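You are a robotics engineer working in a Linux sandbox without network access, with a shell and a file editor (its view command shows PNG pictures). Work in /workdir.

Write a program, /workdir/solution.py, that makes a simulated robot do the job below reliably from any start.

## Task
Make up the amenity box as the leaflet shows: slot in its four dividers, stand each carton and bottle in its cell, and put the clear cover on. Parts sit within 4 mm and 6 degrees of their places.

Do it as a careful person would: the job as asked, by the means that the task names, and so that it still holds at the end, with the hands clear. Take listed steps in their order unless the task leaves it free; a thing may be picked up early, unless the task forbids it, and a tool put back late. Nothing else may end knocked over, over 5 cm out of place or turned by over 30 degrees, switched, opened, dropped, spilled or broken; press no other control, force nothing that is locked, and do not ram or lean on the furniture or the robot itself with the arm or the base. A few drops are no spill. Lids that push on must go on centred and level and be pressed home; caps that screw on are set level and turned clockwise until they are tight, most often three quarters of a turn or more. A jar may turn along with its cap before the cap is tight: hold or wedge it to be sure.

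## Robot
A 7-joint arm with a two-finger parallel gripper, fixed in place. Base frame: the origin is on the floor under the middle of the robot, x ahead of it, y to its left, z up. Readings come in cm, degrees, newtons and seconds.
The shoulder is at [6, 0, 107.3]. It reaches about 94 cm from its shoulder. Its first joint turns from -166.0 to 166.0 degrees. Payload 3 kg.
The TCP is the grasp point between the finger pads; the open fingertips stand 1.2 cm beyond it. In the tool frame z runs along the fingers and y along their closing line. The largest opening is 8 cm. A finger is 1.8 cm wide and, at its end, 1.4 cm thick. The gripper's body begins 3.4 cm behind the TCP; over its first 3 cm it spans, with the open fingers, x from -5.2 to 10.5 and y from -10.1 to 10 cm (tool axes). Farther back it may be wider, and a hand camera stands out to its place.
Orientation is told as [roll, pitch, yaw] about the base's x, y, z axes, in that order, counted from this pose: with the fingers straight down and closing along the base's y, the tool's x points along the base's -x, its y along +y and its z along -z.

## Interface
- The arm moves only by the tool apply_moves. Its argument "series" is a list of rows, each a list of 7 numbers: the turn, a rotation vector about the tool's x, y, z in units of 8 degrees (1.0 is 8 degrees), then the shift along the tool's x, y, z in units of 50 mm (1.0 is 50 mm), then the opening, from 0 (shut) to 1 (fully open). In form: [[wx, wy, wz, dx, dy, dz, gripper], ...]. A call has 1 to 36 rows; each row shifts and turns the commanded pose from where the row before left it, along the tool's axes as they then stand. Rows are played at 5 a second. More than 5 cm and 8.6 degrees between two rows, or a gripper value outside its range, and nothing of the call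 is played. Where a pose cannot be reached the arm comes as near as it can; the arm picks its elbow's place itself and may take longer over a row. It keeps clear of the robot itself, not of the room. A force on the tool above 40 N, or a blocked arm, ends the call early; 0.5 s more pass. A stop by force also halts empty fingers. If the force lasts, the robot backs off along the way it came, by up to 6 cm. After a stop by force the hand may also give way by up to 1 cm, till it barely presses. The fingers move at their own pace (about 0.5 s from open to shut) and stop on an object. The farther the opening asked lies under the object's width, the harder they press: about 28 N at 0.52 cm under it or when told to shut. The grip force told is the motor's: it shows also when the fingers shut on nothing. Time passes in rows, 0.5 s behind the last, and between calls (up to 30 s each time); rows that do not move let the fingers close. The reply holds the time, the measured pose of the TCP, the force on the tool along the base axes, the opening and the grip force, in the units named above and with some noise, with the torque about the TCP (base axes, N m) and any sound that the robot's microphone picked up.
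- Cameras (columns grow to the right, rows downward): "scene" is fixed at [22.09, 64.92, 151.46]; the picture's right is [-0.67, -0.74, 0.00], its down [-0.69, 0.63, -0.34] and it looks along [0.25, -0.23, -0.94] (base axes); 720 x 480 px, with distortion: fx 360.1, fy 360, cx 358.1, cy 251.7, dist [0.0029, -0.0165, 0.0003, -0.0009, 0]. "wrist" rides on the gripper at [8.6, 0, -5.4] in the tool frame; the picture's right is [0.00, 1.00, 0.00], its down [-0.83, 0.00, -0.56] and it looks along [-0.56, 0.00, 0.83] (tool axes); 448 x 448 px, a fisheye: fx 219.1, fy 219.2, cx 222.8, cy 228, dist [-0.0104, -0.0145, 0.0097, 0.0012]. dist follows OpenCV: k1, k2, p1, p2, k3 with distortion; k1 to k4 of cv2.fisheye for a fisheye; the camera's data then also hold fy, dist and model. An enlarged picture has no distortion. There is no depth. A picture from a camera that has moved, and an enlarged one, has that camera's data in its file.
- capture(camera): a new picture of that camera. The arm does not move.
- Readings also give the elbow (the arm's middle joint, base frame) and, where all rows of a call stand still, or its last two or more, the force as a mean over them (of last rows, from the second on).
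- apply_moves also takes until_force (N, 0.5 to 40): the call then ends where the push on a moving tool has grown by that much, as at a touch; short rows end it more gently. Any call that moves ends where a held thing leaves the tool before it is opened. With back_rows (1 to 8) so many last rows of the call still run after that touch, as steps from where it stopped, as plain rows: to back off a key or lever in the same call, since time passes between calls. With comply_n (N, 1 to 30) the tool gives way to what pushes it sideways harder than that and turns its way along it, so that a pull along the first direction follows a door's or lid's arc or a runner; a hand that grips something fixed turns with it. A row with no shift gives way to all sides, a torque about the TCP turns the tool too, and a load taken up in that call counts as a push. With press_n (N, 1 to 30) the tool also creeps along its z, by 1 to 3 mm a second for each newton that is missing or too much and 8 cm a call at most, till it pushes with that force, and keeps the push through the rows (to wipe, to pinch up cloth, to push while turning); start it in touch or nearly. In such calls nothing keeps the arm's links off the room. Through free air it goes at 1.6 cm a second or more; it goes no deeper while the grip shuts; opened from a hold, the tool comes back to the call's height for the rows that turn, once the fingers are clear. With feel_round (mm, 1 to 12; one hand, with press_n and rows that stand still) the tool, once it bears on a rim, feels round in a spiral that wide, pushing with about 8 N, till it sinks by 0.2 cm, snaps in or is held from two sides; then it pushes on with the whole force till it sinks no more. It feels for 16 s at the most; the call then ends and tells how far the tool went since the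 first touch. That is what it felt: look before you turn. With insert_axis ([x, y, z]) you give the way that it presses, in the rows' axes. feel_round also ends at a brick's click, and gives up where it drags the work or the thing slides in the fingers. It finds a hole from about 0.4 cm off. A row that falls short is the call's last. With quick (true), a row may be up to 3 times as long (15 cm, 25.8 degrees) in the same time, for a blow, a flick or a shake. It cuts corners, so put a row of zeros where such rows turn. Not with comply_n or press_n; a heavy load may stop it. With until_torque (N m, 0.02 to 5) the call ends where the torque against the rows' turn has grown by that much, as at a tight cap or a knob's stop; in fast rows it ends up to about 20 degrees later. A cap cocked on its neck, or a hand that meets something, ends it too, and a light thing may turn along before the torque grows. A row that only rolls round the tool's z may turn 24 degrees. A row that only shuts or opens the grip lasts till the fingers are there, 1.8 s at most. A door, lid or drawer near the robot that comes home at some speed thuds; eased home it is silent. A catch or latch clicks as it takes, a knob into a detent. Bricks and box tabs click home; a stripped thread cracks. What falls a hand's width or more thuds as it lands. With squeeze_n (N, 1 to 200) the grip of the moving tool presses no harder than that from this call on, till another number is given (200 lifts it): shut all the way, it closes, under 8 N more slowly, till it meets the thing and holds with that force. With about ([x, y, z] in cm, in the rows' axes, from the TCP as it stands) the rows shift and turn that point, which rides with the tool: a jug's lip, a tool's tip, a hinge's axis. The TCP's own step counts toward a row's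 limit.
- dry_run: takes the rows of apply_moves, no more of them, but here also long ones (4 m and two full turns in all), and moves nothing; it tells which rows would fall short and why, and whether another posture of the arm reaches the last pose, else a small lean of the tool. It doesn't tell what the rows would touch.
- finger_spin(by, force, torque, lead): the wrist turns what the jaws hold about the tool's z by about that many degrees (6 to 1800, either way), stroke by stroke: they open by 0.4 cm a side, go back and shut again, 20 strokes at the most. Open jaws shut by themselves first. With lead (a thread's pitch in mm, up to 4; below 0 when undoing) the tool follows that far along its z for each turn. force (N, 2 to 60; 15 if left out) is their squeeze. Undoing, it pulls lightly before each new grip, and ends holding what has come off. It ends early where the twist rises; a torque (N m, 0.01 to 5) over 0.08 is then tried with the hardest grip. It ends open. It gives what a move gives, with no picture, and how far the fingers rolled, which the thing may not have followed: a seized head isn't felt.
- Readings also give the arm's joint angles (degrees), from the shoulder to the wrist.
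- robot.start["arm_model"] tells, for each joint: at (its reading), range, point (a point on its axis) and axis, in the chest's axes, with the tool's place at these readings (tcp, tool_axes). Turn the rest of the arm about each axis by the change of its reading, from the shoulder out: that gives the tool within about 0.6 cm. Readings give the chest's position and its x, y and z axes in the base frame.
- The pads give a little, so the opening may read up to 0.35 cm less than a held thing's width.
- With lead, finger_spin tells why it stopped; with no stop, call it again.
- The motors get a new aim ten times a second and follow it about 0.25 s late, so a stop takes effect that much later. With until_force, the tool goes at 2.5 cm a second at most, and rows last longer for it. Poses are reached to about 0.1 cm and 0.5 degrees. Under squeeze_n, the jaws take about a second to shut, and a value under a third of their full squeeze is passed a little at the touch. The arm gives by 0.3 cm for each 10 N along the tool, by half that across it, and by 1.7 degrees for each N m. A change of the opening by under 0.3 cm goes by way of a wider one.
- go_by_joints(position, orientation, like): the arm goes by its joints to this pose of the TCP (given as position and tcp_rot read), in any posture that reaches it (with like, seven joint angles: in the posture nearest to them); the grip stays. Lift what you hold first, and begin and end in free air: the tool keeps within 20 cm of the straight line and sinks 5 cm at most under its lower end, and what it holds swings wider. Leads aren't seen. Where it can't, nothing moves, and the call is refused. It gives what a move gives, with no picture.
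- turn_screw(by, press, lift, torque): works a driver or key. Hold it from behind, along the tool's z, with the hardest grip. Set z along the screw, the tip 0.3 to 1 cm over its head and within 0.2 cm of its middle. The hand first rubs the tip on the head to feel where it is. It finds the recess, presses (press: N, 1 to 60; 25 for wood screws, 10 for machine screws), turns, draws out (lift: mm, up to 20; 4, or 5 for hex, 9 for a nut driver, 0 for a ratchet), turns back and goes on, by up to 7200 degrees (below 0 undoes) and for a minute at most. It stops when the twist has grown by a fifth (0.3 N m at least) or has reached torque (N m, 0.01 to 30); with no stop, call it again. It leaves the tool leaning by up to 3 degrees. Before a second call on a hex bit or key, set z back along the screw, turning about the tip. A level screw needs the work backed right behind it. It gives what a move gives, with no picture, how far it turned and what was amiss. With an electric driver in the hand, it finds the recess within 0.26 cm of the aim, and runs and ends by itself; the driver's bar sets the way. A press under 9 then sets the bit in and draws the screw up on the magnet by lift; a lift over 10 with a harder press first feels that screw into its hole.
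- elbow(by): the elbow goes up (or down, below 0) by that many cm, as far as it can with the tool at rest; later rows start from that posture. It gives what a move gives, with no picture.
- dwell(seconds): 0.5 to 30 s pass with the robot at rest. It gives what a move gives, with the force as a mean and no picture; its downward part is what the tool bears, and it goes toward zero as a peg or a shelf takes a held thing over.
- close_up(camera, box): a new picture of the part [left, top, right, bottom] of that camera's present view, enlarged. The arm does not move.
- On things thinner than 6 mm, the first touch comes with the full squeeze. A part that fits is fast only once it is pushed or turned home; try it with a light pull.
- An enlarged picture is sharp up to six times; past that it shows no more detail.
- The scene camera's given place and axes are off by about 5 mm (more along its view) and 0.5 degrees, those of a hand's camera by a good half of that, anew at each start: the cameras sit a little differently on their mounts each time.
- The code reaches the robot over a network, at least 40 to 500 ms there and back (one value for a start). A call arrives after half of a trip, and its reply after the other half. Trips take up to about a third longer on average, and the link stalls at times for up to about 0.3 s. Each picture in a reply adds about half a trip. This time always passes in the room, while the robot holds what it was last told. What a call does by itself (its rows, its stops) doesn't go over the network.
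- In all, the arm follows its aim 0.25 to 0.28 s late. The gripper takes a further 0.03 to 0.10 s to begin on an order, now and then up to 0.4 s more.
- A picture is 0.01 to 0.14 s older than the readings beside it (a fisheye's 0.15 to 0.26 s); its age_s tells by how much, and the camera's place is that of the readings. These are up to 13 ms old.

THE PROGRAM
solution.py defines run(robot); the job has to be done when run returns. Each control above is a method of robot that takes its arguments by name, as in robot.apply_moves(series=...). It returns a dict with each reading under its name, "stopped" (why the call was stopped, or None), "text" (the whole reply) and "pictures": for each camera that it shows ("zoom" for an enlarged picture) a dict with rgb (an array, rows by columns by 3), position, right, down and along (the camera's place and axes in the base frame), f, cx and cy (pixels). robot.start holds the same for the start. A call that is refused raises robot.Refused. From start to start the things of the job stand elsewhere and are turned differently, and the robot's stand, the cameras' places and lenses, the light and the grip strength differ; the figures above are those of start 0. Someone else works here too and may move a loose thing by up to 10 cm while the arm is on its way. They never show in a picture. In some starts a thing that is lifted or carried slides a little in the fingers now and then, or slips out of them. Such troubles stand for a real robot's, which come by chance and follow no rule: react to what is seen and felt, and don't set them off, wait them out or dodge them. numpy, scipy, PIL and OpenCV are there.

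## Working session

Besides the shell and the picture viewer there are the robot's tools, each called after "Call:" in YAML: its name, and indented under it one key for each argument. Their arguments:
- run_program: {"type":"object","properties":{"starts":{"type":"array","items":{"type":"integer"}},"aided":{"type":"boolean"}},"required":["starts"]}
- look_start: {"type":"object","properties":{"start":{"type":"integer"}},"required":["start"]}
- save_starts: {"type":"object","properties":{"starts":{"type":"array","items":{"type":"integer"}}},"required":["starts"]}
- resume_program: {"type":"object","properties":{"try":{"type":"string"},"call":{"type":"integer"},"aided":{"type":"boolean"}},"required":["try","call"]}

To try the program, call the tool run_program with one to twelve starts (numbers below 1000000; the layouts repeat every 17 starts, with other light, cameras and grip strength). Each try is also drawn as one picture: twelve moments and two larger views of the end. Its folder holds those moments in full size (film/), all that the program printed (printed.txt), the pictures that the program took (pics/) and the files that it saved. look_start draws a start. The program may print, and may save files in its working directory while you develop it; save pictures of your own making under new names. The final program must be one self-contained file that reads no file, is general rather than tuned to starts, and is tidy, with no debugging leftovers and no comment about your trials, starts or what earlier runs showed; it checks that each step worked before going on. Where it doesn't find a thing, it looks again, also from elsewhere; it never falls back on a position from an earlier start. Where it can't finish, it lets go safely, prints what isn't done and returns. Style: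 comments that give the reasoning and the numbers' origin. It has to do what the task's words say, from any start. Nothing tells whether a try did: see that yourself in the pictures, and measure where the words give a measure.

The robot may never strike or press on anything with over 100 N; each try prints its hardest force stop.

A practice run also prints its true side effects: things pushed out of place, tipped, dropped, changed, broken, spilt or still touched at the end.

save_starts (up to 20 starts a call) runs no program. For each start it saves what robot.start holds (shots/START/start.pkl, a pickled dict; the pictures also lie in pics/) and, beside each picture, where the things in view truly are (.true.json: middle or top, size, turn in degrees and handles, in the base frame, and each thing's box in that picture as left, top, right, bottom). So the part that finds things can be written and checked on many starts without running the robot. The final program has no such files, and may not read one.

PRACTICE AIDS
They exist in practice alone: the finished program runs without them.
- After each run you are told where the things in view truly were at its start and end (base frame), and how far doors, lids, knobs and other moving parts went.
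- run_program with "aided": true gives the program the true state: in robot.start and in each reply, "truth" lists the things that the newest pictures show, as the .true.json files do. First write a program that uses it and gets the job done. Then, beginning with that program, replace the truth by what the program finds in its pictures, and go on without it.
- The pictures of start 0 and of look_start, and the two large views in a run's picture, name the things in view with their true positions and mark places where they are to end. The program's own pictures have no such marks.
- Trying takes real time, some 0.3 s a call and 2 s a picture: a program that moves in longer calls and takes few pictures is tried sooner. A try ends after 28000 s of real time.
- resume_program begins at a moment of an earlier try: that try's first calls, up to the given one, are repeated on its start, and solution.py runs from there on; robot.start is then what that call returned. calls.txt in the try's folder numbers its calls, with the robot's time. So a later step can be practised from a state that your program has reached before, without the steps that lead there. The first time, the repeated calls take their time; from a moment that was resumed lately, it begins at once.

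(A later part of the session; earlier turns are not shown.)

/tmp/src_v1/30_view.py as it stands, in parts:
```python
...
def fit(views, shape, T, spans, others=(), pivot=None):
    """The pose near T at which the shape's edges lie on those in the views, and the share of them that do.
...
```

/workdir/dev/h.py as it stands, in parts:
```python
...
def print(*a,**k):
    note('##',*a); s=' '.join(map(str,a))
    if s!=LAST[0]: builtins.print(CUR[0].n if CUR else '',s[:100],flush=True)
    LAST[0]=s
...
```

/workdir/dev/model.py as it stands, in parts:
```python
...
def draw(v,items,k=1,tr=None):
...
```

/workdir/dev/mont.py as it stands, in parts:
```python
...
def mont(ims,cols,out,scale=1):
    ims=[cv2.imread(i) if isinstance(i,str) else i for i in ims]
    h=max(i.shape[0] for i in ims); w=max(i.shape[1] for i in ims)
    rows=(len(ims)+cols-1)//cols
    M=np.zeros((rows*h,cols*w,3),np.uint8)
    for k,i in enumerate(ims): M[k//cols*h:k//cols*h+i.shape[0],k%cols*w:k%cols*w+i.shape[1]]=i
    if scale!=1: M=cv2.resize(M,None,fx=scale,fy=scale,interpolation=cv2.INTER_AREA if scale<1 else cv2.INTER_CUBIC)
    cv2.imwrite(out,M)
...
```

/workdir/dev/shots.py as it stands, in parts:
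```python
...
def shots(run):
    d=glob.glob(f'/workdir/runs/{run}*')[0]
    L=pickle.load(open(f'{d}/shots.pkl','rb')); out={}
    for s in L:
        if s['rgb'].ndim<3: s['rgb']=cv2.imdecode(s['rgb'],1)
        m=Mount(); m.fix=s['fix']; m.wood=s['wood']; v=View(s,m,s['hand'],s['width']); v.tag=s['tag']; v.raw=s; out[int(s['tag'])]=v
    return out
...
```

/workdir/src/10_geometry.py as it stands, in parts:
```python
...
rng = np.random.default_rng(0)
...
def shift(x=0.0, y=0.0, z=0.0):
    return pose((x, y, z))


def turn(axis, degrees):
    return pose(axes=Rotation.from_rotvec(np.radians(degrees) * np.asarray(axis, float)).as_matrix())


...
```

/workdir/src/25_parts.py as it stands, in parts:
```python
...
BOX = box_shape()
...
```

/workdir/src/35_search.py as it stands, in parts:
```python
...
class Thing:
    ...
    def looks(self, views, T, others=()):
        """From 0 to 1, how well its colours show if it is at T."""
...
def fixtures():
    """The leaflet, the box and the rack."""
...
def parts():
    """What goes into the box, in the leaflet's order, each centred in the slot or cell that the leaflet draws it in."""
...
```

```bash
cd /workdir && cat src/70_hand.py src/80_main.py
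```

```text
# ----------------------------------------------------------------------------------------------
# Handling one part: taking it, carrying it, lowering it into its place.
# ----------------------------------------------------------------------------------------------

# Cartons keep their shape up to 18 N and stay dented after 30; the bottles get the same care.
SOFT, SOFT_GRIP, FIRM_GRIP = (*CARTONS, BOTTLE), 12, 28
TOUCH = 4  # N: just over the noise of the force reading, and enough for a slot's lead-in to steer a part
PRESS_HOME = 12  # N


class Handler(Planner):
    grasp = None  # the last one taken

    def sight(self, thing, slide=0.7):
        """Looks closely from where the hand is, and notes the thing's pose; or that it is no longer about where it was."""
        if thing.holder:
            self.sight(thing.holder)
        view, screens = self.eye.close(apply(thing.pose, thing.shape.corners)), self.screens(thing)
        swivel = thing.swivel(thing.pose, slide)
        spans = (slide, 0.15, 0, 6, 0, swivel / 2) if thing.holder else (slide, slide, 0, 0, 0, swivel)  # it can lean in a clip
        T, share = refit([view], thing.shape, thing.pose, np.divide(spans, 3), spans, screens, footing(thing.pose))
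        note(f"sight {thing.name[:7]} {share:.2f} {thing.looks([view], T, screens):.2f}", untwist(inverse(thing.pose) @ T) * [10, 10, 10, 57.3, 57.3, 57.3])  #D
        # The colours count for less here: seen this steeply, a part's side mirrors its surroundings.
        if share < 0.5 or thing.looks([view], T, screens) < 0.12:
            thing.lost = True
            raise Trouble(f"the {thing.name} is no longer where it was")
        if thing.holder:  # the jaws will set it straight again
            T = T @ turn(X, -np.degrees(untwist(inverse(thing.pose) @ T)[3]))
        self.move(thing, T)

    def mishap(self, thing, hand, what):
        """Notes that the hand's pose did not work out, and that the thing needs a new look."""
        self.spoilt, thing.lost = (*self.spoilt, hand), True
        return Trouble(what)

    def take_hold(self, thing, grasp, opening):
        """Brings the open jaws round the thing, after a last look from 4 cm over it, and shuts them."""
        arm, goal = self.arm, thing.pose @ grasp.tool
        over = max(0.3, apply(thing.pose, thing.shape.corners)[:, 2].max() - goal[2, 3])
        arm.grip = opening / FULL_OPENING
        self.go(withdrawn(goal, over + 4.2))
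        self.sight(thing)
        goal = thing.pose @ grasp.tool
        arm.follow([withdrawn(goal, over + 2.2)] * 2)
        if arm.follow([withdrawn(goal, 0.4 * grasp.thin)], step=0.4, rest=1, until_force=6) and grasp.thin:
            arm.follow([withdrawn(goal, -0.25)], step=0.08, until_force=TOUCH - 1)
        note("reach", untwist(inverse(goal) @ arm.at)[:3] * 10, arm.force) if grasp.thin or gap(arm.at, goal)[0] > 0.2 else 0  #D
        if gap(arm.at, goal)[0] > 0.4:
            arm.follow([withdrawn(goal, over + 2.2)], 0.8)
            raise self.mishap(thing, goal, f"the hand touched something on its way to the {thing.name}")
        arm.set_opening(0, squeeze_n=SOFT_GRIP if thing.shape in SOFT else FIRM_GRIP)
        arm.play(arm.still(2))
        note(f"closed {arm.opening} of {grasp.span:.2f}")  #D
        if not max(0.15, grasp.width - 0.45) < arm.opening < grasp.span + 0.25:  # the pads give by up to 0.35
            arm.set_opening(opening)
            arm.follow([withdrawn(goal, over + 2.2)], 0.8)
            raise self.mishap(thing, goal, f"the jaws did not shut on the {thing.name}")
        self.grasp = grasp

    def pick(self, part, grasp, opening):
        arm = self.arm
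        self.take_hold(part, grasp, opening)
        # The pads centre the part between them and square it up; the rest of the landing's error stays.
        held = twist(untwist(inverse(arm.at) @ part.pose @ grasp.tool) * [1, 0, 1, 0, 1, 0]) @ inverse(grasp.tool)
        across = np.abs(held[1, :3]).argmax()
        if grasp.span > grasp.width and arm.opening < np.ptp(part.shape.blocks[0, :, across]) + 0.05:  # no longer askew
            normal = held[:3, across] * np.sign(held[1, across])
            held = turn(unit(np.cross(normal, Y)), angle(normal, Y)) @ held
            held = shift(y=-apply(held, part.shape.core)[1]) @ held
            self.grasp = grasp._replace(span=arm.opening, width=arm.opening)
        self.load, part.holder, part.packed = (part, held), None, False
        self.carry([withdrawn(arm.at, 1.2)], 0.4)  # slowly out of a clip or slot
        self.carry(self.route(arm.at)[:1])

    def carry(self, path, step=3.0, **options):
        """As Arm.follow, and makes sure that the part is still held."""
        arm = self.arm
        arrived = arm.follow(path, step, **options)
        if arm.opening < max(0.15, self.grasp.width - 0.5) or "left the tool" in (arm.reply["stopped"] or ""):
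            (part, held), self.load = self.load, None
            part.pose, part.lost = arm.at @ held, True
            note("SLIP", part.name, part.pose[:3, 3] - self.ground * Z, arm.reply["clock"])  #D
            arm.set_opening(self.grasp.span + LET_GO)
            raise Trouble(f"the {part.name} slipped out of the fingers")
        return arrived

    def bring(self, goal):
        if not self.carry(self.route(goal), rest=2):
            raise Trouble(f"the move was stopped: {self.arm.reply['stopped']}")

    def measure_load(self):
        """Finds how the part sits in the hand now, since it may slide and pivot between the pads. Returns the pictures."""
        part, held = self.load
        corners = apply(held, part.shape.corners)
        crops = [corners]
        if part.shape.size[0] > 12 > 3 * np.ptp(corners[:, 1]):  # seen edge on, its ends need enlarging one by one
            crops = [np.r_[end, end + 3 * side * held[:3, 0] + 1.5 * Y, end - 1.5 * Y] for end, side in ((corners[:4], 1), (corners[4:], -1))]
        views = [self.eye.close(apply(self.arm.at, np.r_[crop, crop + 0.8 * Z])) for crop in crops]
        hand, screens = views[0].hand, self.screens(part)
        down = unit(hand[:3, 1] * hand[2, 1] - Z)  # in the plane of the pads
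        pivot = pose(hand[:3, 3], np.c_[np.cross(hand[:3, 1], down), hand[:3, 1], down])
        swivel = 6 if part.shape is COVER else 0.7 * bool(part.period)  # a round knob can spin in the jaws

        def trial(move, spans):
            T, share = fit(views, part.shape, pivot @ move @ inverse(pivot) @ hand @ held, spans, screens, pivot)
            return share + 0.1 * part.looks(views, T, screens), T

        score, T = trial(np.eye(4), (0.15, 0.1, 0.1, 0.7, 1.5, min(swivel, 1.5)))
        # Its parallel edges give many near fits, so a slide is searched piecemeal, and has to fit clearly better.
        slid = max((trial(shift(z=z) @ turn(Y, pitch), (0.5, 0.05, 0.3, 0.5, 3, swivel))
                    for z in (-0.3, 0.15, 0.6, 1.05) for pitch in (-9, -4.5, 0, 4.5, 9)), key=lambda t: t[0])
        note(f"load {score:.2f} {slid[0]:.2f}", *[untwist(inverse(hand) @ P @ inverse(held)) * [10, 10, 10, 57.3, 57.3, 57.3] for P in (T, slid[1])[:1 + (slid[0] > score + 0.03)]])  #D
        if slid[0] > max(score + 0.05, 0.75):
            score, T = slid
        if score > 0.4:
            self.load = part, inverse(hand) @ T
        return views

    def measure(self, holder, views=()):
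        """Measures where the box or the rack stands, with the hand over it."""
        views = [*views, self.eye.close(apply(holder.pose, holder.shape.corners))]
        T, share = refit(views, holder.shape, holder.pose, (0.12, 0.12, 0, 0, 0, 0.6), (0.8, 0.8, 0, 0, 0, 3), self.screens(holder))
        note(f"{holder.name} {share:.2f}", untwist(inverse(holder.pose) @ T)[[0, 1, 5]] * [10, 10, 57.3])  #D
        if share < 0.45:
            holder.lost = True
            raise Trouble(f"the {holder.name} is no longer where it was")
        self.move(holder, T)

    def put_in(self, holder, place):
        """Lowers the held part into a place in the box or the rack, given in that one's frame, and lets go."""
        arm, part = self.arm, self.load[0]

        def hand_at(height, aside=0.0):
            return raised(holder.pose @ place @ shift(y=aside), height) @ inverse(self.load[1])

        # Heights over its seat: where the part meets the holder's walls, its tallest content, and anything at all.
        seat = apply(holder.pose @ place, part.shape.corners)[:, 2].min()
        tops = [apply(t.pose, t.shape.corners)[:, 2].max() - seat for t in (holder, *self.parts) if holder in (t, t.holder)]
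        walls, over = tops[0], max(tops)
        entry = walls if holder is self.rack or part.shape in (PLAIN, GROOVED) else over if part.shape is COVER else SHEET_HEIGHT
        self.bring(hand_at(over + 2.5))
        self.measure(holder, self.measure_load())
        for aside in (0, 0, 0.1, -0.1):  # a slot takes a part from about 1 mm off
            self.carry([hand_at(over + 1.0)] * 2)
            self.carry([hand_at(entry + 0.8)], 0.4, rest=1, until_force=TOUCH)
            self.measure(holder, self.measure_load())
            slide = self.slide_for(self.obstacles(), hand_at(0), self.grasp.span, MAX_SLIDE + 0.3 if holder is self.box else 0.5)
            if slide == np.inf:
                break
            self.carry([hand_at(entry + 0.5, aside)], 0.2)
            inside = max(slide, walls - 0.7)
            for _ in range(2):  # the slot's lead-in may push hard enough for one stop
                if self.carry([hand_at(inside, aside)], 0.1, until_force=TOUCH):
                    break
                note("stop", arm.force, arm.reply["torque"])  #D
            self.measure_load()
            miss = apply(arm.at @ self.load[1], part.shape.corners) - apply(raised(holder.pose @ place, inside), part.shape.corners)
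            note(f"slide {slide:.2f} high {miss[:, 2].min():.2f} {miss[:, 2].max():.2f}", arm.force)  #D
            if miss[:, 2].max() > 0.4:
                continue
            if slide < inside:
                self.carry([hand_at(slide or -0.15, aside)], 0.2, until_force=TOUCH)
                note("end", (inverse(holder.pose @ place) @ arm.at @ self.load[1])[:3, 3] * 10, arm.force)  #D
            if part.shape is COVER:
                self.carry([raised(arm.at, -0.6)], 0.1, until_force=PRESS_HOME - TOUCH)
                note("pressed", (inverse(holder.pose @ place) @ arm.at @ self.load[1])[:3, 3] * 10, arm.force)  #D
            part.holder = holder
            return self.let_go(holder.pose @ place)
        self.spoilt = (*self.spoilt, hand_at(0))
        raise Trouble(f"the {part.name} does not go into the {holder.name} as it is held")

    def set_down(self, T):
        """Lowers the held part till it touches the dresser at T, and lets go."""
        self.bring(raised(T, 2.5) @ inverse(self.load[1]))
        self.measure_load()
        goal = T @ inverse(self.load[1])
        if self.carry([raised(goal, 1.0)], 0.4, rest=1, until_force=TOUCH):
            self.carry([raised(goal, -0.4)], 0.1, until_force=TOUCH)
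        note("set down", (self.arm.at - goal)[:3, 3] * 10, self.arm.force)  #D
        self.let_go(T)

    def let_go(self, T):
        """Opens just enough, and draws the fingers up off the part, which is expected to settle at T."""
        arm, part = self.arm, self.load[0]
        arm.set_opening(max(arm.opening, self.grasp.width) + LET_GO)
        part.pose, self.load = T, None
        arm.follow([withdrawn(arm.at, 2.5 + max(0, apply(T, part.shape.corners)[:, 2].max() - arm.at[2, 3]))], 0.8)

    def look_in(self, part):
        """Looks into the box from two sides, so that heights show, and notes whether the part sits in its place."""
        radius, bearing = self.arm.polar(self.box.pose[:3, 3])
        views = []
        for spin in sorted((-50, 50), key=lambda spin: abs(spin - self.arm.spin(self.arm.at))):
            self.go(self.clear_of_things(tool_pose(self.arm.around(radius - 3, bearing, self.ground + 15), bearing + spin)))
            if not views:
                self.measure(self.box)
            views.append(self.eye.close(apply(part.pose, part.shape.corners)))
        screens, pitch, swivel = self.screens(part), np.clip(60 / part.shape.size[0], 3, 6), 2 * bool(part.period)
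        T, share = refit(views, part.shape, part.pose, (0.2, 0.2, 0.05, 2.5, 0.5, swivel), (0.3, 0.3, 0.7, 3, pitch, swivel), screens)
        miss = np.abs(apply(T, part.shape.corners) - apply(part.pose, part.shape.corners)).max(0)
        note(f"look_in {share:.2f} {part.looks(views, T, screens):.2f}", untwist(inverse(part.pose) @ T) * [10, 10, 10, 57.3, 57.3, 57.3], miss * 10)  #D
        part.packed = share > 0.55 and miss[2] < 0.3
        if not part.packed:
            part.holder, part.lost = None, True
            raise Trouble(f"the {part.name} does not sit in its place")

    def drag_box(self, goal, tool, opening):
        """Slides the box over the dresser by a wall."""
        arm = self.arm
        self.take_hold(self.box, Grasp(tool, WALL, WALL, False, 0), opening)
        held = inverse(arm.at) @ self.box.pose
        arm.follow([goal @ inverse(held)], step=0.3, rest=1, until_force=12)
        T = arm.at @ held
        self.move(self.box, footing(raised(T, self.ground - T[2, 3])))
        arm.set_opening(WALL + LET_GO)
        arm.follow([raised(arm.at, 4.5)], 0.8, rest=2)
        self.sight(self.box)
# ----------------------------------------------------------------------------------------------
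# The job.
# ----------------------------------------------------------------------------------------------

MAX_STEPS = 30  # for one part: it takes two if all goes well, and up to six more to recover from a fall
MAX_REPEATS = 4  # of the same trouble with one part


class Packer(Handler):
    def advance(self, part):
        """Takes the next step toward having the part in its place, whatever state things are in."""
        doubtful = [t for t in (self.box, part.holder, part) if t and t.lost]
        if self.rack.lost and part in self.parts[:len(IN_RACK)]:
            doubtful = [self.rack]
        if doubtful:
            self.search(doubtful[0])
        elif self.load:
            self.unload(part)
        elif part.holder is self.box:
            self.look_in(part)
        elif plan := self.plan_dragging():
            self.drag_box(*plan)
        else:
            self.perform(self.next_move(part))

    def perform(self, move):
        part, (_, T, holder) = move.part, move.berth
        place = holder and inverse(holder.pose) @ T
        note("MOVE", part.name, move.grasp.tool[:3, 3], f"w{move.grasp.span:.1f}/{move.opening:.1f}", lean_of(part.pose @ move.grasp.tool)[:2], lean_of(T @ move.grasp.tool)[:2], holder and holder.name, T[2, :3].round())  #D
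        if not self.load:
            self.pick(part, move.grasp, move.opening)
            if self.grasp is not move.grasp:  # it turned in the jaws, so the plan no longer holds
                return
        if holder:
            self.put_in(holder, place)
        else:
            self.set_down(T)
        if holder is not self.box and not self.look_for(part, part.pose, 4):
            part.holder, part.lost = None, True
            raise Trouble(f"the {part.name} did not stay where it was set down")

    def unload(self, wanted=None):
        """Plans anew for the part in the hand: on toward the box if it is wanted and the grasp allows, else to any berth."""
        part, held = self.load
        part.pose = self.arm.at @ held
        takes = [(0, self.grasp._replace(tool=inverse(held)), self.arm.opening)]
        move = (part is wanted and self.plan(part, takes=takes)
                or self.choose(part, takes, self.berths(part, [*part.rests(), (3, part.grounded(part.pose))])))
        if not move:
            raise Trouble(f"there is nowhere to set the {part.name} down")
        self.perform(move)

    def attempt(self, step, *arguments):
        """Takes the step. Returns what went wrong, if anything did."""
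        try:
            step(*arguments)
        except (Trouble, self.robot.Refused) as trouble:
            print(f"Setback: {trouble}")
            return str(trouble)
        return None

    def pack(self, part):
        troubles = collections.Counter()
        for _ in range(MAX_STEPS):
            troubles.update(filter(None, [self.attempt(self.advance, part)]))
            if part.packed or MAX_REPEATS in troubles.values():
                break
        note("==", part.name, part.packed, self.arm.reply["clock"])  #D
        return part.packed

    def prepare(self):
        """Finds every thing, as the hand has to steer clear of them all."""
        if all(self.attempt(self.survey) for _ in range(3)):
            return False
        save(self, "survey")  #D
        for thing in (self.rack, *self.parts[len(IN_RACK):]):
            for _ in range(2):
                if thing.lost:
                    self.attempt(self.search, thing)
        return True

    def work(self):
        dividers, contents, cover = self.parts[:len(IN_RACK)], self.parts[len(IN_RACK):-1], self.parts[-1]
        if not (self.prepare() and all(map(self.pack, dividers))):
            return
        for part in contents:
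            if not self.pack(part):  # the others can still go in, once it is known what is in their way
                if self.load and self.attempt(self.unload):
                    return
                if part.lost:
                    self.attempt(self.search, part)
        if all(part.packed for part in contents):
            self.pack(cover)

    def finish(self):
        """Sets down whatever is still held, and draws the hand back clear of everything."""
        for _ in range(2):
            if self.load:
                self.attempt(self.unload)
        if not self.load:
            self.arm.grip = 1.0
        bearing = self.arm.polar(self.arm.at[:3, 3])[1]
        self.attempt(self.go, tool_pose(self.arm.around(50, bearing, self.ground + 25), bearing))


def run(robot):
    packer = Packer(robot)
    packer.work()
    packer.finish()
    undone = [part.name for part in packer.parts if not part.packed]
    print(f"Not in place: {', '.join(undone)}." if undone else "The box is made up.")
```

```bash
cd /workdir && ls runs | tail -20 && cat dev/t47.py dev/lg.sh dev/st.py dev/lib.py && for r in 030_start74 030_start80 030_start84; do echo == $r; python3 dev/t47.py $r | tail -30; done
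```

```text
024_start55
024_start56
024_start57
025_start0
026_start0
027_start58
027_start59
027_start60
027_start62
027_start63
027_start64
027_start65
027_start66
028_start0
029_start67
029_start71
030_start69
030_start74
030_start80
030_start84
from shots import *
S=shots(sys.argv[1]); 
first=True
for k in sorted(S):
    v=S[k]; ld=v.raw['load']; tr=v.raw['truth']
    if not ld or ld[0]!=10 or not tr: continue
    by={t['name']:t for t in tr}
    if first: print(by.get('clear cover')); first=False
    if 'clear cover' not in by or 'amenity box' not in by: print(k,'-'); continue
    B=v.raw['things'][1][0]; C=v.hand@ld[1]; tb,tc=by['amenity box'],by['clear cover']
    R=B[:3,:3].T
    print(k,'box err',(R@(apply(B,[0,0,1.7])-tb['centre'])*10).round(1),round(wrap(heading(B[:3,0])-tb['yaw'],180),1),' cover err',(R@(apply(C,[0,0,4.4])-tc['centre'])*10).round(1),round(wrap(heading(C[:3,0])-tc['yaw'],180),1),' true rel',(R@(np.array(tc['centre'])-tb['centre'])*10).round(1),round(wrap(tc['yaw']-tb['yaw'],180),1))
#!/bin/bash
# lg.sh RUN from to
awk -v a=$2 -v b=$3 '$1>=a && $1<=b' /workdir/runs/*$1/log.txt | sed 's/  */ /g; s/-0\. /0 /g; s/0\. /0 /g' | cut -c1-${4:-170}
from shots import *
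import time
_n=note
exec(open('/workdir/dev/h.py').read().split('def dump')[0].replace("np.set_printoptions","0 and np.set_printoptions"))
class Dummy:
    start=None; Refused=RuntimeError
def bench(run,tag='survey',done=0):
    b=restore(Dummy(),glob.glob(f'/workdir/runs/{run}*/state_{tag}.pkl')[0],Packer)
    for q in b.parts[:done]: q.pose=b.box.pose@q.place; q.holder=b.box; q.packed=True
    return b
import glob,sys,pickle,json
sys.path.insert(0,'/workdir/dev')
for _f in sorted(glob.glob('/workdir/src/*.py')):
    exec(compile(open(_f).read(),_f,'exec'))
from mont import mont
np.set_printoptions(precision=3,suppress=True,linewidth=170)
def bright(rgb):
    im=rgb[:,:,::-1].astype(np.float32)
    return np.clip((im/max(np.percentile(im,99.5),60))**.8*250,0,255).astype(np.uint8).copy()
== 030_start74
{'name': 'clear cover', 'centre': [51.7, 55.0, 94.0], 'size': [21.2, 10.0, 8.8], 'yaw': 56.0, 'tilt': 0, 'foot_top_z': [89.6, 98.5]}
339 box err [ 0.6  0.6 -0.8] 0.2  cover err [ 1.1  1.4 -0.4] 0.3  true rel [  0.3  -2.2 123. ] 0.0
340 box err [ 0.6  0.6 -0.8] 0.2  cover err [-0.2  2.  -0.8] 0.3  true rel [  0.3  -2.2 123. ] 0.0
343 box err [ 0.6  1.3 -0.8] 0.4  cover err [-0.3  1.9 -1. ] 0.3  true rel [  0.6  -0.8 107. ] 0.0
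344 box err [ 0.6  1.3 -0.8] 0.4  cover err [-0.2  2.  -0.9] 0.3  true rel [  0.6  -0.8 107. ] 0.0
348 box err [ 0.4 -0.7 -0.8] 0.2  cover err [-0.   2.3 -1.5] 0.3  true rel [ 1.1 -1.7 54. ] 0.0
== 030_start80
{'name': 'clear cover', 'centre': [48.4, -43.5, 94.1], 'size': [21.2, 10.0, 8.8], 'yaw': -104.0, 'tilt': 0, 'foot_top_z': [89.7, 98.5]}
351 box err [-0.6  0.2  0.2] -0.2  cover err [0.5 1.1 0.2] 0.0  true rel [ -1.7  -1.5 124. ] 0.0
352 box err [-0.6  0.2  0.2] -0.2  cover err [ 0.4  0.9 -0.1] 0.1  true rel [ -1.7  -1.5 124. ] 0.0
355 box err [-0.8 -0.6  0.2] -0.8  cover err [-0.3  0.4 -0.7] 0.3  true rel [ -0.7  -1.2 107. ] -1.0
356 box err [-0.8 -0.6  0.2] -0.8  cover err [-0.3  0.3 -0.8] 0.3  true rel [ -0.7  -1.2 107. ] -1.0
361 box err [-0.8 -0.7  0.2] -0.9  cover err [ 0.5  0.1 -0.3] 0.0  true rel [-1.9 -0.5 55. ] -1.0
== 030_start84
{'name': 'clear cover', 'centre': [44.9, 59.1, 94.1], 'size': [21.2, 10.0, 8.8], 'yaw': 136.0, 'tilt': 0, 'foot_top_z': [89.7, 98.5]}
427 box err [-0.6 -0.5 -1.2] 0.5  cover err [-2.4 -0.4 -0.7] -0.5  true rel [ -2.1  -0.7 124. ] 1.0
428 box err [-0.6 -0.5 -1.2] 0.5  cover err [-0.6  0.1 -1.2] -1.1  true rel [ -2.1  -0.7 124. ] 1.0
431 box err [-0.8 -0.1 -1.2] 0.6  cover err [ 0.1  0.4 -1.8] -1.1  true rel [ -0.   0. 107.] 2.0
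432 box err [-0.8 -0.1 -1.2] 0.6  cover err [-0.1  0.8 -1.7] -1.3  true rel [ -0.   0. 107.] 2.0
437 box err [-0.6 -0.4 -1.2] 0.7  cover err [-1.2  0.6 -1.1] -1.3  true rel [ 0.7 -2.1 60. ] 2.0
440 box err [-0.6 -0.4 -1.2] 0.7  cover err [-0.   0.9 -1.8] -1.3  true rel [ -0.   -2.8 106. ] 2.0
441 box err [-0.6 -0.4 -1.2] 0.7  cover err [ 0.9  1.1 -2.5] -1.9  true rel [ -0.   -2.8 106. ] 2.0
446 box err [-0.7  5.3 -1.2] 1.4  cover err [ 0.7  1.3 -2.2] -1.6  true rel [-2.  5. 61.] 3.0
449 box err [-0.7  5.3 -1.2] 1.4  cover err [-0.3  0.1 -0.9] -0.6  true rel [ -0.6   5.  106. ] 2.0
450 box err [-0.7  5.3 -1.2] 1.4  cover err [-0.1  0.2 -0.8] -0.5  true rel [ -0.6   5.  106. ] 2.0
455 box err [-0.7  5.6 -1.2] 1.1  cover err [ 0.2 -0.1 -1.2] -1.0  true rel [-1.3  4.3 62. ] 2.0
458 box err [-0.7  5.6 -1.2] 1.1  cover err [-0.6  0.1 -0.9] -1.9  true rel [ -0.6   5.  105. ] 3.0
459 box err [-0.7  5.6 -1.2] 1.1  cover err [-1.8 -0.6 -0.2] -1.5  true rel [ -0.6   5.  105. ] 3.0
464 box err [-0.7  0.3 -1.2] 0.3  cover err [-1.4  0.2 -0.6] -0.7  true rel [-0.7  0.7 62. ] 1.0
466 box err [-0.7  0.3 -1.2] 0.3  cover err [-1.2  0.8 -0.5] -1.0  true rel [  2.8   1.4 122. ] 1.0
467 box err [-0.7  0.3 -1.2] 0.3  cover err [-1.2  1.5 -0.9] -0.9  true rel [  2.8   1.4 122. ] 1.0
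470 box err [-1.   0.2 -1.2] 0.0  cover err [-1.2  1.2 -0.8] -0.9  true rel [ -0.   -1.4 105. ] 1.0
471 box err [-1.   0.2 -1.2] 0.0  cover err [-1.3  1.  -0.7] -1.1  true rel [ -0.   -1.4 105. ] 1.0
476 box err [-1.1 -0.  -1.2] 0.2  cover err [-1.   0.2 -1.2] -0.7  true rel [ 0.7 -0.7 63. ] 1.0
479 box err [-1.1 -0.  -1.2] 0.2  cover err [-1.5  1.  -1.8] -1.8  true rel [  0.7  -0.7 106. ] 2.0
480 box err [-1.1 -0.  -1.2] 0.2  cover err [-0.7  0.2 -1.6] -1.8  true rel [  0.7  -0.7 106. ] 2.0
485 box err [-1.  -0.  -1.2] 0.3  cover err [-0.8 -0.4 -1.5] -0.8  true rel [-0.  0. 61.] 1.0
488 box err [-1.  -0.  -1.2] 0.3  cover err [-0.5  0.9 -1.3] -0.6  true rel [ -0.   -1.4 106. ] 1.0
489 box err [-1.  -0.  -1.2] 0.3  cover err [-1.5  0.8 -0.6] -0.8  true rel [ -0.   -1.4 105. ] 1.0
493 box err [-0.9 -0.3 -1.2] 0.4  cover err [-1.8  0.7 -0.6] -0.8  true rel [ 1.4 -0.  53. ] 1.0
```

```bash
cd /workdir/dev && cat shots.py && python3 shots.py 030_start84 2 1.0 427 431 -440 -449 2>&1 | tail -3
```

```text
from lib import *
from model import draw
U=np.array([10,10,10,57.3,57.3,57.3])
def note(*a): print('   ',*a)
def shots(run):
    d=glob.glob(f'/workdir/runs/{run}*')[0]
    L=pickle.load(open(f'{d}/shots.pkl','rb')); out={}
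    for s in L:
        if s['rgb'].ndim<3: s['rgb']=cv2.imdecode(s['rgb'],1)
        m=Mount(); m.fix=s['fix']; m.wood=s['wood']; v=View(s,m,s['hand'],s['width']); v.tag=s['tag']; v.raw=s; out[int(s['tag'])]=v
    return out
def state(run,tag): return pickle.load(open(glob.glob(f'/workdir/runs/{run}*/state_{tag}.pkl')[0],'rb'))
def items(v):
    th=[*fixtures(),*parts()]; ld=v.raw['load']; out=[]
    if v.raw['things'][3][0] is not None or v.raw['things'][3][1]: th[2].shape=RACK
    for k,(t,(T,p)) in enumerate(zip(th,v.raw['things'])):
        if ld and ld[0]==k-3: T=v.hand@ld[1]
        if T is not None: out.append((t.shape,T))
    return out
if __name__=='__main__':
    # shots.py RUN cols scale [-]call...   (negative: no overlay)
    S=shots(sys.argv[1])
    if len(sys.argv)==2: print(list(S)); sys.exit()
    mont([draw(S[abs(int(a))],items(S[int(a)]) if int(a)>0 else [],float(sys.argv[3])) for a in sys.argv[4:] if abs(int(a)) in S],int(sys.argv[2]),'/workdir/dev/a.png')
```

View /workdir/dev/a.png

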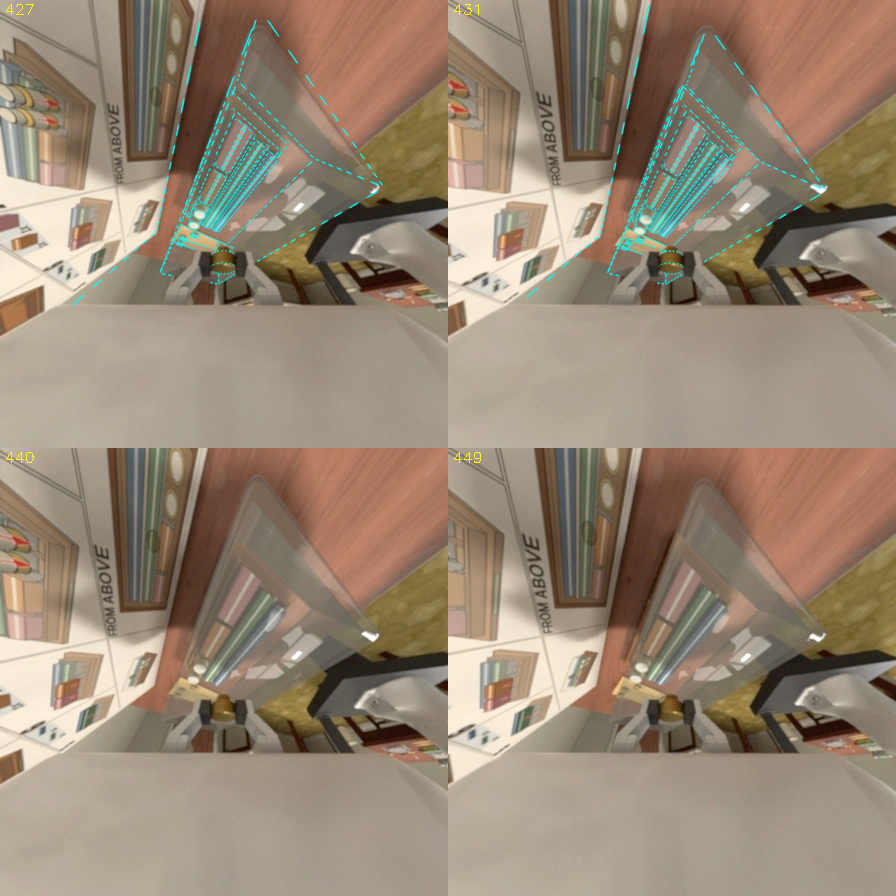

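```bash
cd /workdir/dev && python3 - <<'P'
from shots import *
A=shots('030_start74'); B=shots('030_start80')
ka=[k for k in sorted(A) if 325<k<345]; kb=[k for k in sorted(B) if 338<k<357]
print(ka,kb)
mont([draw(S[k],[],1.0) for S,ks in((A,[ka[-5],339,344]),(B,[kb[-5],351,356])) for k in ks],3,'/workdir/dev/a.png')
P
./lg.sh 030_start74 325 360; ./lg.sh 030_start80 338 375
```

```text
[326, 327, 329, 331, 339, 340, 343, 344] [339, 341, 343, 351, 352, 355, 356]
 326 box 0.69 [-0.1 0.7 -0.1]
 329 look_in 0.79 0.54 [-1. -0.6 0.4 0.2 0.1 0 ] [0.6 1.1 0.4]
 329 == right bottle True 749.8
 329 MOVE cover [0 0 8.6] w2.3/4.1 [ 0 -10.] [ 0 -10.] box [ 0 0 1.]
 331 sight cover 0.61 0.75 [-2.1 1.5 0 0 0 -0.1]
 335 closed 2.29 of 2.34
 339 load 0.71 0.70 [-0.5 -1.3 0.6 0.2 0.2 0 ]
 340 box 0.66 [0.1 0.7 0.2]
 343 load 0.71 0.72 [ 0.3 -0.2 0 -0.2 -0.2 0 ]
 344 box 0.52 [-0.2 -2. -0.3]
 348 load 0.66 0.67 [-0.1 -0.1 0.1 -0.1 0.1 0 ]
 348 slide 0.00 high -0.10 -0.04 [ 1.1 0 -3.3]
 349 end [-0.1 1.5 -0.3] [ 0.2 -1.3 -2.1]
 350 pressed [ 0.1 1.4 -0.2] [-0.3 -1. -1.5]
 354 box 0.57 [-0.3 1.5 0.1]
 357 look_in 0.64 0.75 [ 0.8 -1.8 -0.1 -0.3 -0.1 0.4] [2.7 1. 0.6]
 357 == cover True 817.9
 358 ## The box is made up.
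 338 box 0.65 [-0.5 -0.5 -0.2]
 341 look_in 0.78 0.36 [-0.3 1.7 0.1 -0.2 -0.1 0 ] [1.8 0.6 0.2]
 341 == right bottle True 618.3
 341 MOVE cover [0 0 8.5] w2.3/4.1 [0 0.] [0 -0.] box [0 0 1.]
 343 sight cover 0.66 0.69 [-1. -0.3 0 0 0 0 ]
 347 closed 2.34 of 2.34
 351 load 0.71 0.72 [-0.1 -0.1 0.4 0 -0.1 -0.1]
 352 box 0.58 [-0.2 -0.8 -0.7]
 355 load 0.69 0.69 [-0.4 0.1 0.1 0 0.4 0 ]
 356 box 0.62 [-0.1 -0.1 0 ]
 359 stop [ 0.9 0.3 -2.4] [-0.01, -0.02, 0.0]
 361 load 0.75 0.76 [ 0.2 0.1 -0.1 -0.1 1.2 0.1]
 361 slide 0.00 high -0.07 0.19 [ 1. 0.4 -2.5]
 362 end [-1.6 1. 0.4] [ 0.5 0.4 -3. ]
 363 pressed [-1.6 1.4 -0.1] [-0.5 1.2 -2.2]
 367 box 0.46 [-0.2 0.3 0 ]
 370 look_in 0.67 0.77 [-0.6 0.5 0.1 -0.2 0 0.3] [1.7 0.9 0.3]
 370 == cover True 675.0
 371 ## The box is made up.
```

View /workdir/dev/a.png

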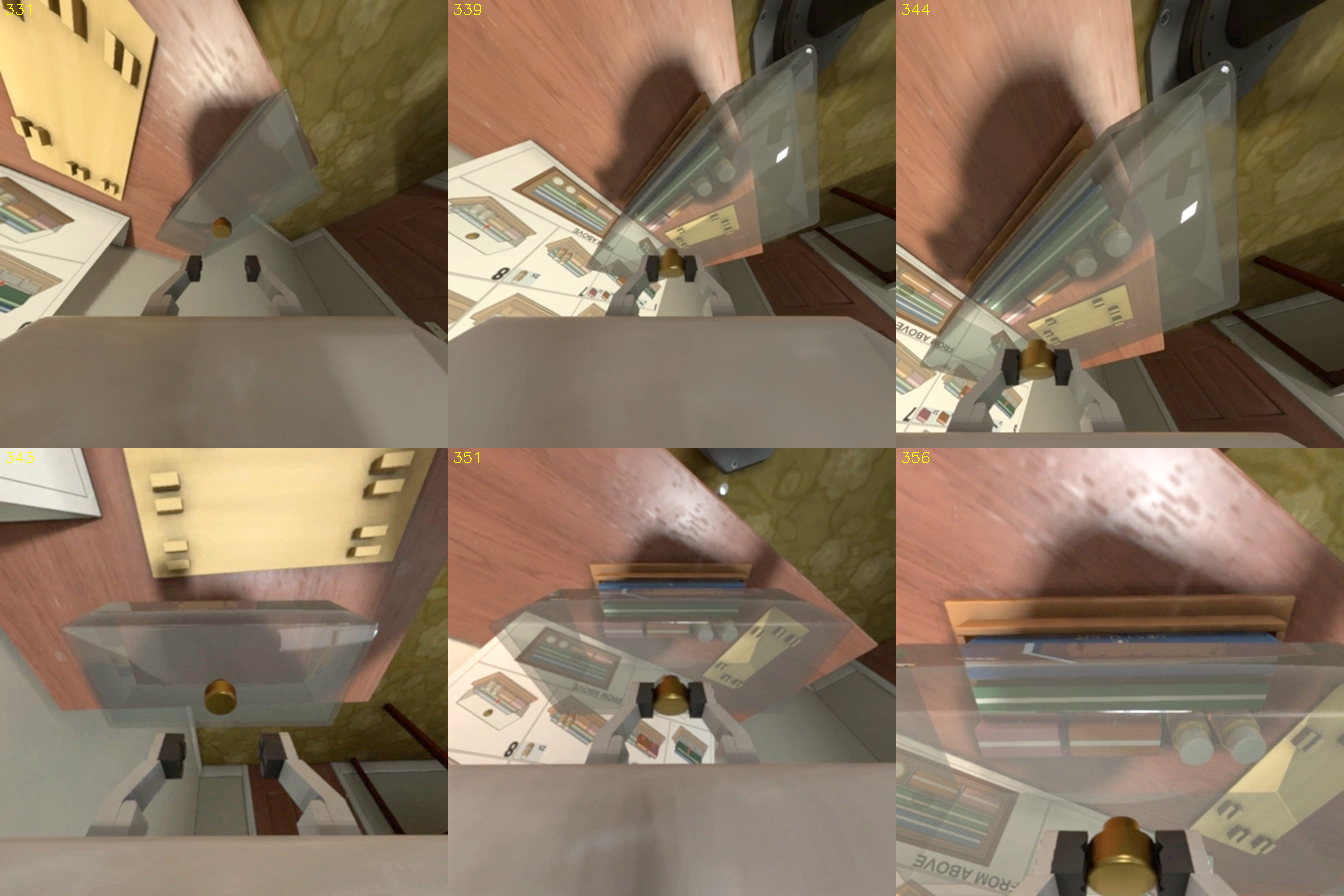

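```bash
cd /workdir/dev && cat > t48.py <<'P'
from shots import *
for run,ks in (('030_start74',(340,344)),('030_start80',(352,356)),('030_start84',(428,432,441))):
    S=shots(run); B=S[ks[0]].raw['things'][1][0]
    th=fixtures(); ps=parts()
    for k in ks:
        v=S[k]
        def sc(T):
            scr=[(p.shape,T@p.place) for p in ps[:-1]]
            _,share=fit([v],BOX,T,(0.05,0.05,0,0,0,0.1),scr)
            cs=[p.looks([v],T@p.place) for p in ps[4:8]]
            # edges of contents
            es=[fit([v],p.shape,T@p.place,(0.15,0.1,0,1,0,0.3),[s for s in scr if s[0] is not p.shape or np.abs(s[1]-T@p.place).max()>1e-6]+[(BOX,T)])[1] for p in ps[4:10]]
            return share,th[1].looks([v],T,scr),np.mean(cs),np.mean(es)
        print(run,k,'true',np.round(sc(B),2))
        for d in (0.5,1,2,4):
            R=np.array([sc(B@shift(d*np.cos(a),d*np.sin(a))@turn(Z,rng.normal(0,2*d))) for a in np.arange(6)*np.pi/3+.1])
            print('    ',d,R.mean(0).round(2),R.max(0).round(2))
P
python3 t48.py
```

```text
030_start74 340 true [0.67 0.57 0.17 0.72]
     0.5 [0.41 0.4  0.13 0.5 ] [0.52 0.57 0.16 0.65]
     1 [0.31 0.26 0.11 0.38] [0.36 0.42 0.15 0.41]
     2 [0.32 0.12 0.09 0.33] [0.34 0.35 0.13 0.39]
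     4 [0.26 0.1  0.07 0.33] [0.35 0.28 0.11 0.36]
030_start74 344 true [0.42 0.47 0.17 0.72]
     0.5 [0.39 0.36 0.13 0.53] [0.47 0.47 0.15 0.6 ]
     1 [0.38 0.22 0.11 0.43] [0.46 0.38 0.15 0.49]
     2 [0.33 0.14 0.09 0.38] [0.44 0.35 0.13 0.43]
     4 [0.26 0.08 0.07 0.36] [0.34 0.29 0.12 0.41]
030_start80 352 true [0.55 0.55 0.17 0.7 ]
     0.5 [0.36 0.48 0.16 0.46] [0.45 0.56 0.17 0.5 ]
     1 [0.36 0.34 0.13 0.38] [0.41 0.45 0.16 0.45]
     2 [0.3  0.16 0.1  0.33] [0.35 0.37 0.15 0.35]
     4 [0.3  0.08 0.06 0.28] [0.43 0.15 0.1  0.32]
030_start80 356 true [0.56 0.61 0.12 0.69]
     0.5 [0.38 0.5  0.12 0.45] [0.44 0.58 0.16 0.49]
     1 [0.38 0.42 0.1  0.38] [0.44 0.59 0.12 0.44]
     2 [0.33 0.18 0.09 0.32] [0.36 0.37 0.11 0.4 ]
     4 [0.26 0.14 0.06 0.29] [0.3  0.39 0.09 0.33]
030_start84 428 true [0.64 0.02 0.28 0.79]
     0.5 [0.46 0.02 0.22 0.55] [0.54 0.02 0.29 0.63]
     1 [0.36 0.02 0.2  0.41] [0.46 0.04 0.29 0.54]
     2 [0.27 0.03 0.15 0.39] [0.37 0.06 0.2  0.5 ]
     4 [0.27 0.02 0.09 0.33] [0.33 0.04 0.18 0.4 ]
030_start84 432 true [0.65 0.02 0.25 0.78]
     0.5 [0.42 0.02 0.21 0.52] [0.51 0.03 0.28 0.64]
     1 [0.35 0.03 0.18 0.41] [0.43 0.04 0.25 0.52]
     2 [0.29 0.03 0.15 0.38] [0.37 0.05 0.25 0.53]
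     4 [0.25 0.03 0.09 0.31] [0.31 0.06 0.14 0.4 ]
030_start84 441 true [0.54 0.02 0.26 0.79]
     0.5 [0.42 0.01 0.2  0.53] [0.55 0.01 0.25 0.63]
     1 [0.36 0.01 0.18 0.44] [0.52 0.02 0.26 0.54]
     2 [0.28 0.02 0.14 0.4 ] [0.33 0.05 0.25 0.55]
     4 [0.27 0.02 0.08 0.35] [0.45 0.05 0.18 0.39]
```

```bash
cd /workdir/dev && grep -n "MOVE\|closed\|##\|SLIP\|locate\|->\|set down" ../runs/030_start69/log.txt | sed 's/  */ /g' | cut -c1-170 | sed -n 8,70p
```

```text
51: 126 closed 0.35 of 0.40
62: 146 MOVE sewing kit [0. 0. 4.3] w2.3/4.1 [ 0. -0.] [0. 0.] None [0. 0. 1.]
64: 152 closed 2.25 of 2.30
66: 158 set down [ 0.5 -0.3 0.3] [-1. -0.2 -0.3]
67: 168 locate sewing 0.72 [68.8 25.3 0.1] [-0. 0. 10.]
68: 168 -> [68.8 25.3 2.4] [-0. 0.1 10. ]
69: 168 MOVE blue dental kit [6.4 0.4 3.8] w2.6/4.4 [-29.1 10.2] [-29.1 10.2] None [ 0. -0. 1.]
72: 174 closed 2.25 of 2.56
74: 180 set down [ 0.1 -0.1 3.9] [-0.2 0.1 0.1]
75: 190 locate blue de 0.55 [84.1 3.8 1.8] [-0. -9. -3.]
76: 190 -> [82.8 2.4 1.3] [-0. 9.7 2.3]
77: 190 MOVE blue dental kit [0. 1. 2.] w4.0/5.8 [13.3 -0. ] [ 0. -0.] None [0. 1. 0.]
79: 192 ## Setback: the blue dental kit is no longer where it was
80: 200 locate blue de 0.64 [84.1 3.9 1. ] [-0. 10. 1.]
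81: 200 -> [82.8 2.4 1.2] [-0. 10. 0.8]
82: 200 MOVE blue dental kit [0. 0.7 2. ] w4.0/5.8 [ 5.1 36.8] [ 0. -53.] None [-1. 0. 0.]
85: 206 closed 4.03 of 4.00
87: 212 set down [-0.2 -1.2 0.2] [-0.2 -0.4 0.7]
88: 222 locate blue de 0.76 [83.3 0.1 9.2] [10. -0. 0.]
89: 222 -> [81.9 1.5 9.2] [10. -0. 0.]
90: 222 MOVE blue dental kit [1.5 0. 3.6] w1.8/3.6 [ 0. 53.] [ 0. -37.] box [-0. -0. 1.]
93: 228 closed 1.84 of 1.80
104: 252 MOVE green dental kit [1.5 0. 3.7] w1.8/3.6 [ 0. -0.] [ 0. -0.] box [0. 0. 1.]
106: 258 closed 1.81 of 1.80
116: 280 MOVE shower cap [-1.6 0. 4.2] w2.3/4.1 [ -0. -20.] [ 0. -20.] box [0. 0. 1.]
118: 286 closed 2.24 of 2.30
129: 306 MOVE sewing kit [0. 0. 4.3] w2.3/4.1 [0.7 0.2] [ 0. -0.] box [0. 0. 1.]
131: 312 closed 2.24 of 2.30
142: 332 MOVE left bottle [0. 0. 5.6] w2.1/3.9 [-0. -0.] [0. 0.] box [-0. 0. 1.]
145: 338 closed 2.03 of 2.10
156: 358 MOVE right bottle [0. 0. 5.6] w2.1/3.9 [-0. -0.] [0. 0.] box [-0. 0. 1.]
159: 364 closed 2.01 of 2.10
162: 367 SLIP right bottle [56.4 41.1 9.7] 726.4
164: 368 ## Setback: the right bottle slipped out of the fingers
165: 376 locate right b 0.00 [52.3 45.3 1.5] [-3. 8. 6.]
166: 394 ## Setback: the right bottle is nowhere to be seen
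167: 402 locate right b 0.00 [52.6 45.1 1.4] [-7. 3. 6.]
168: 420 ## Setback: the right bottle is nowhere to be seen
169: 428 locate right b 0.25 [42.4 48.8 4.8] [-1. 9. -3.]
170: 446 ## Setback: the right bottle is nowhere to be seen
171: 454 locate right b 0.03 [52. 45.6 1.4] [ 3. -8. 6.]
172: 472 ## Setback: the right bottle is nowhere to be seen
174: 480 locate right b 0.00 [53.6 44.2 1.7] [5. 7. 5.]
175: 498 ## Setback: the right bottle is nowhere to be seen
176: 499 ## Not in place: right bottle, cover.
```

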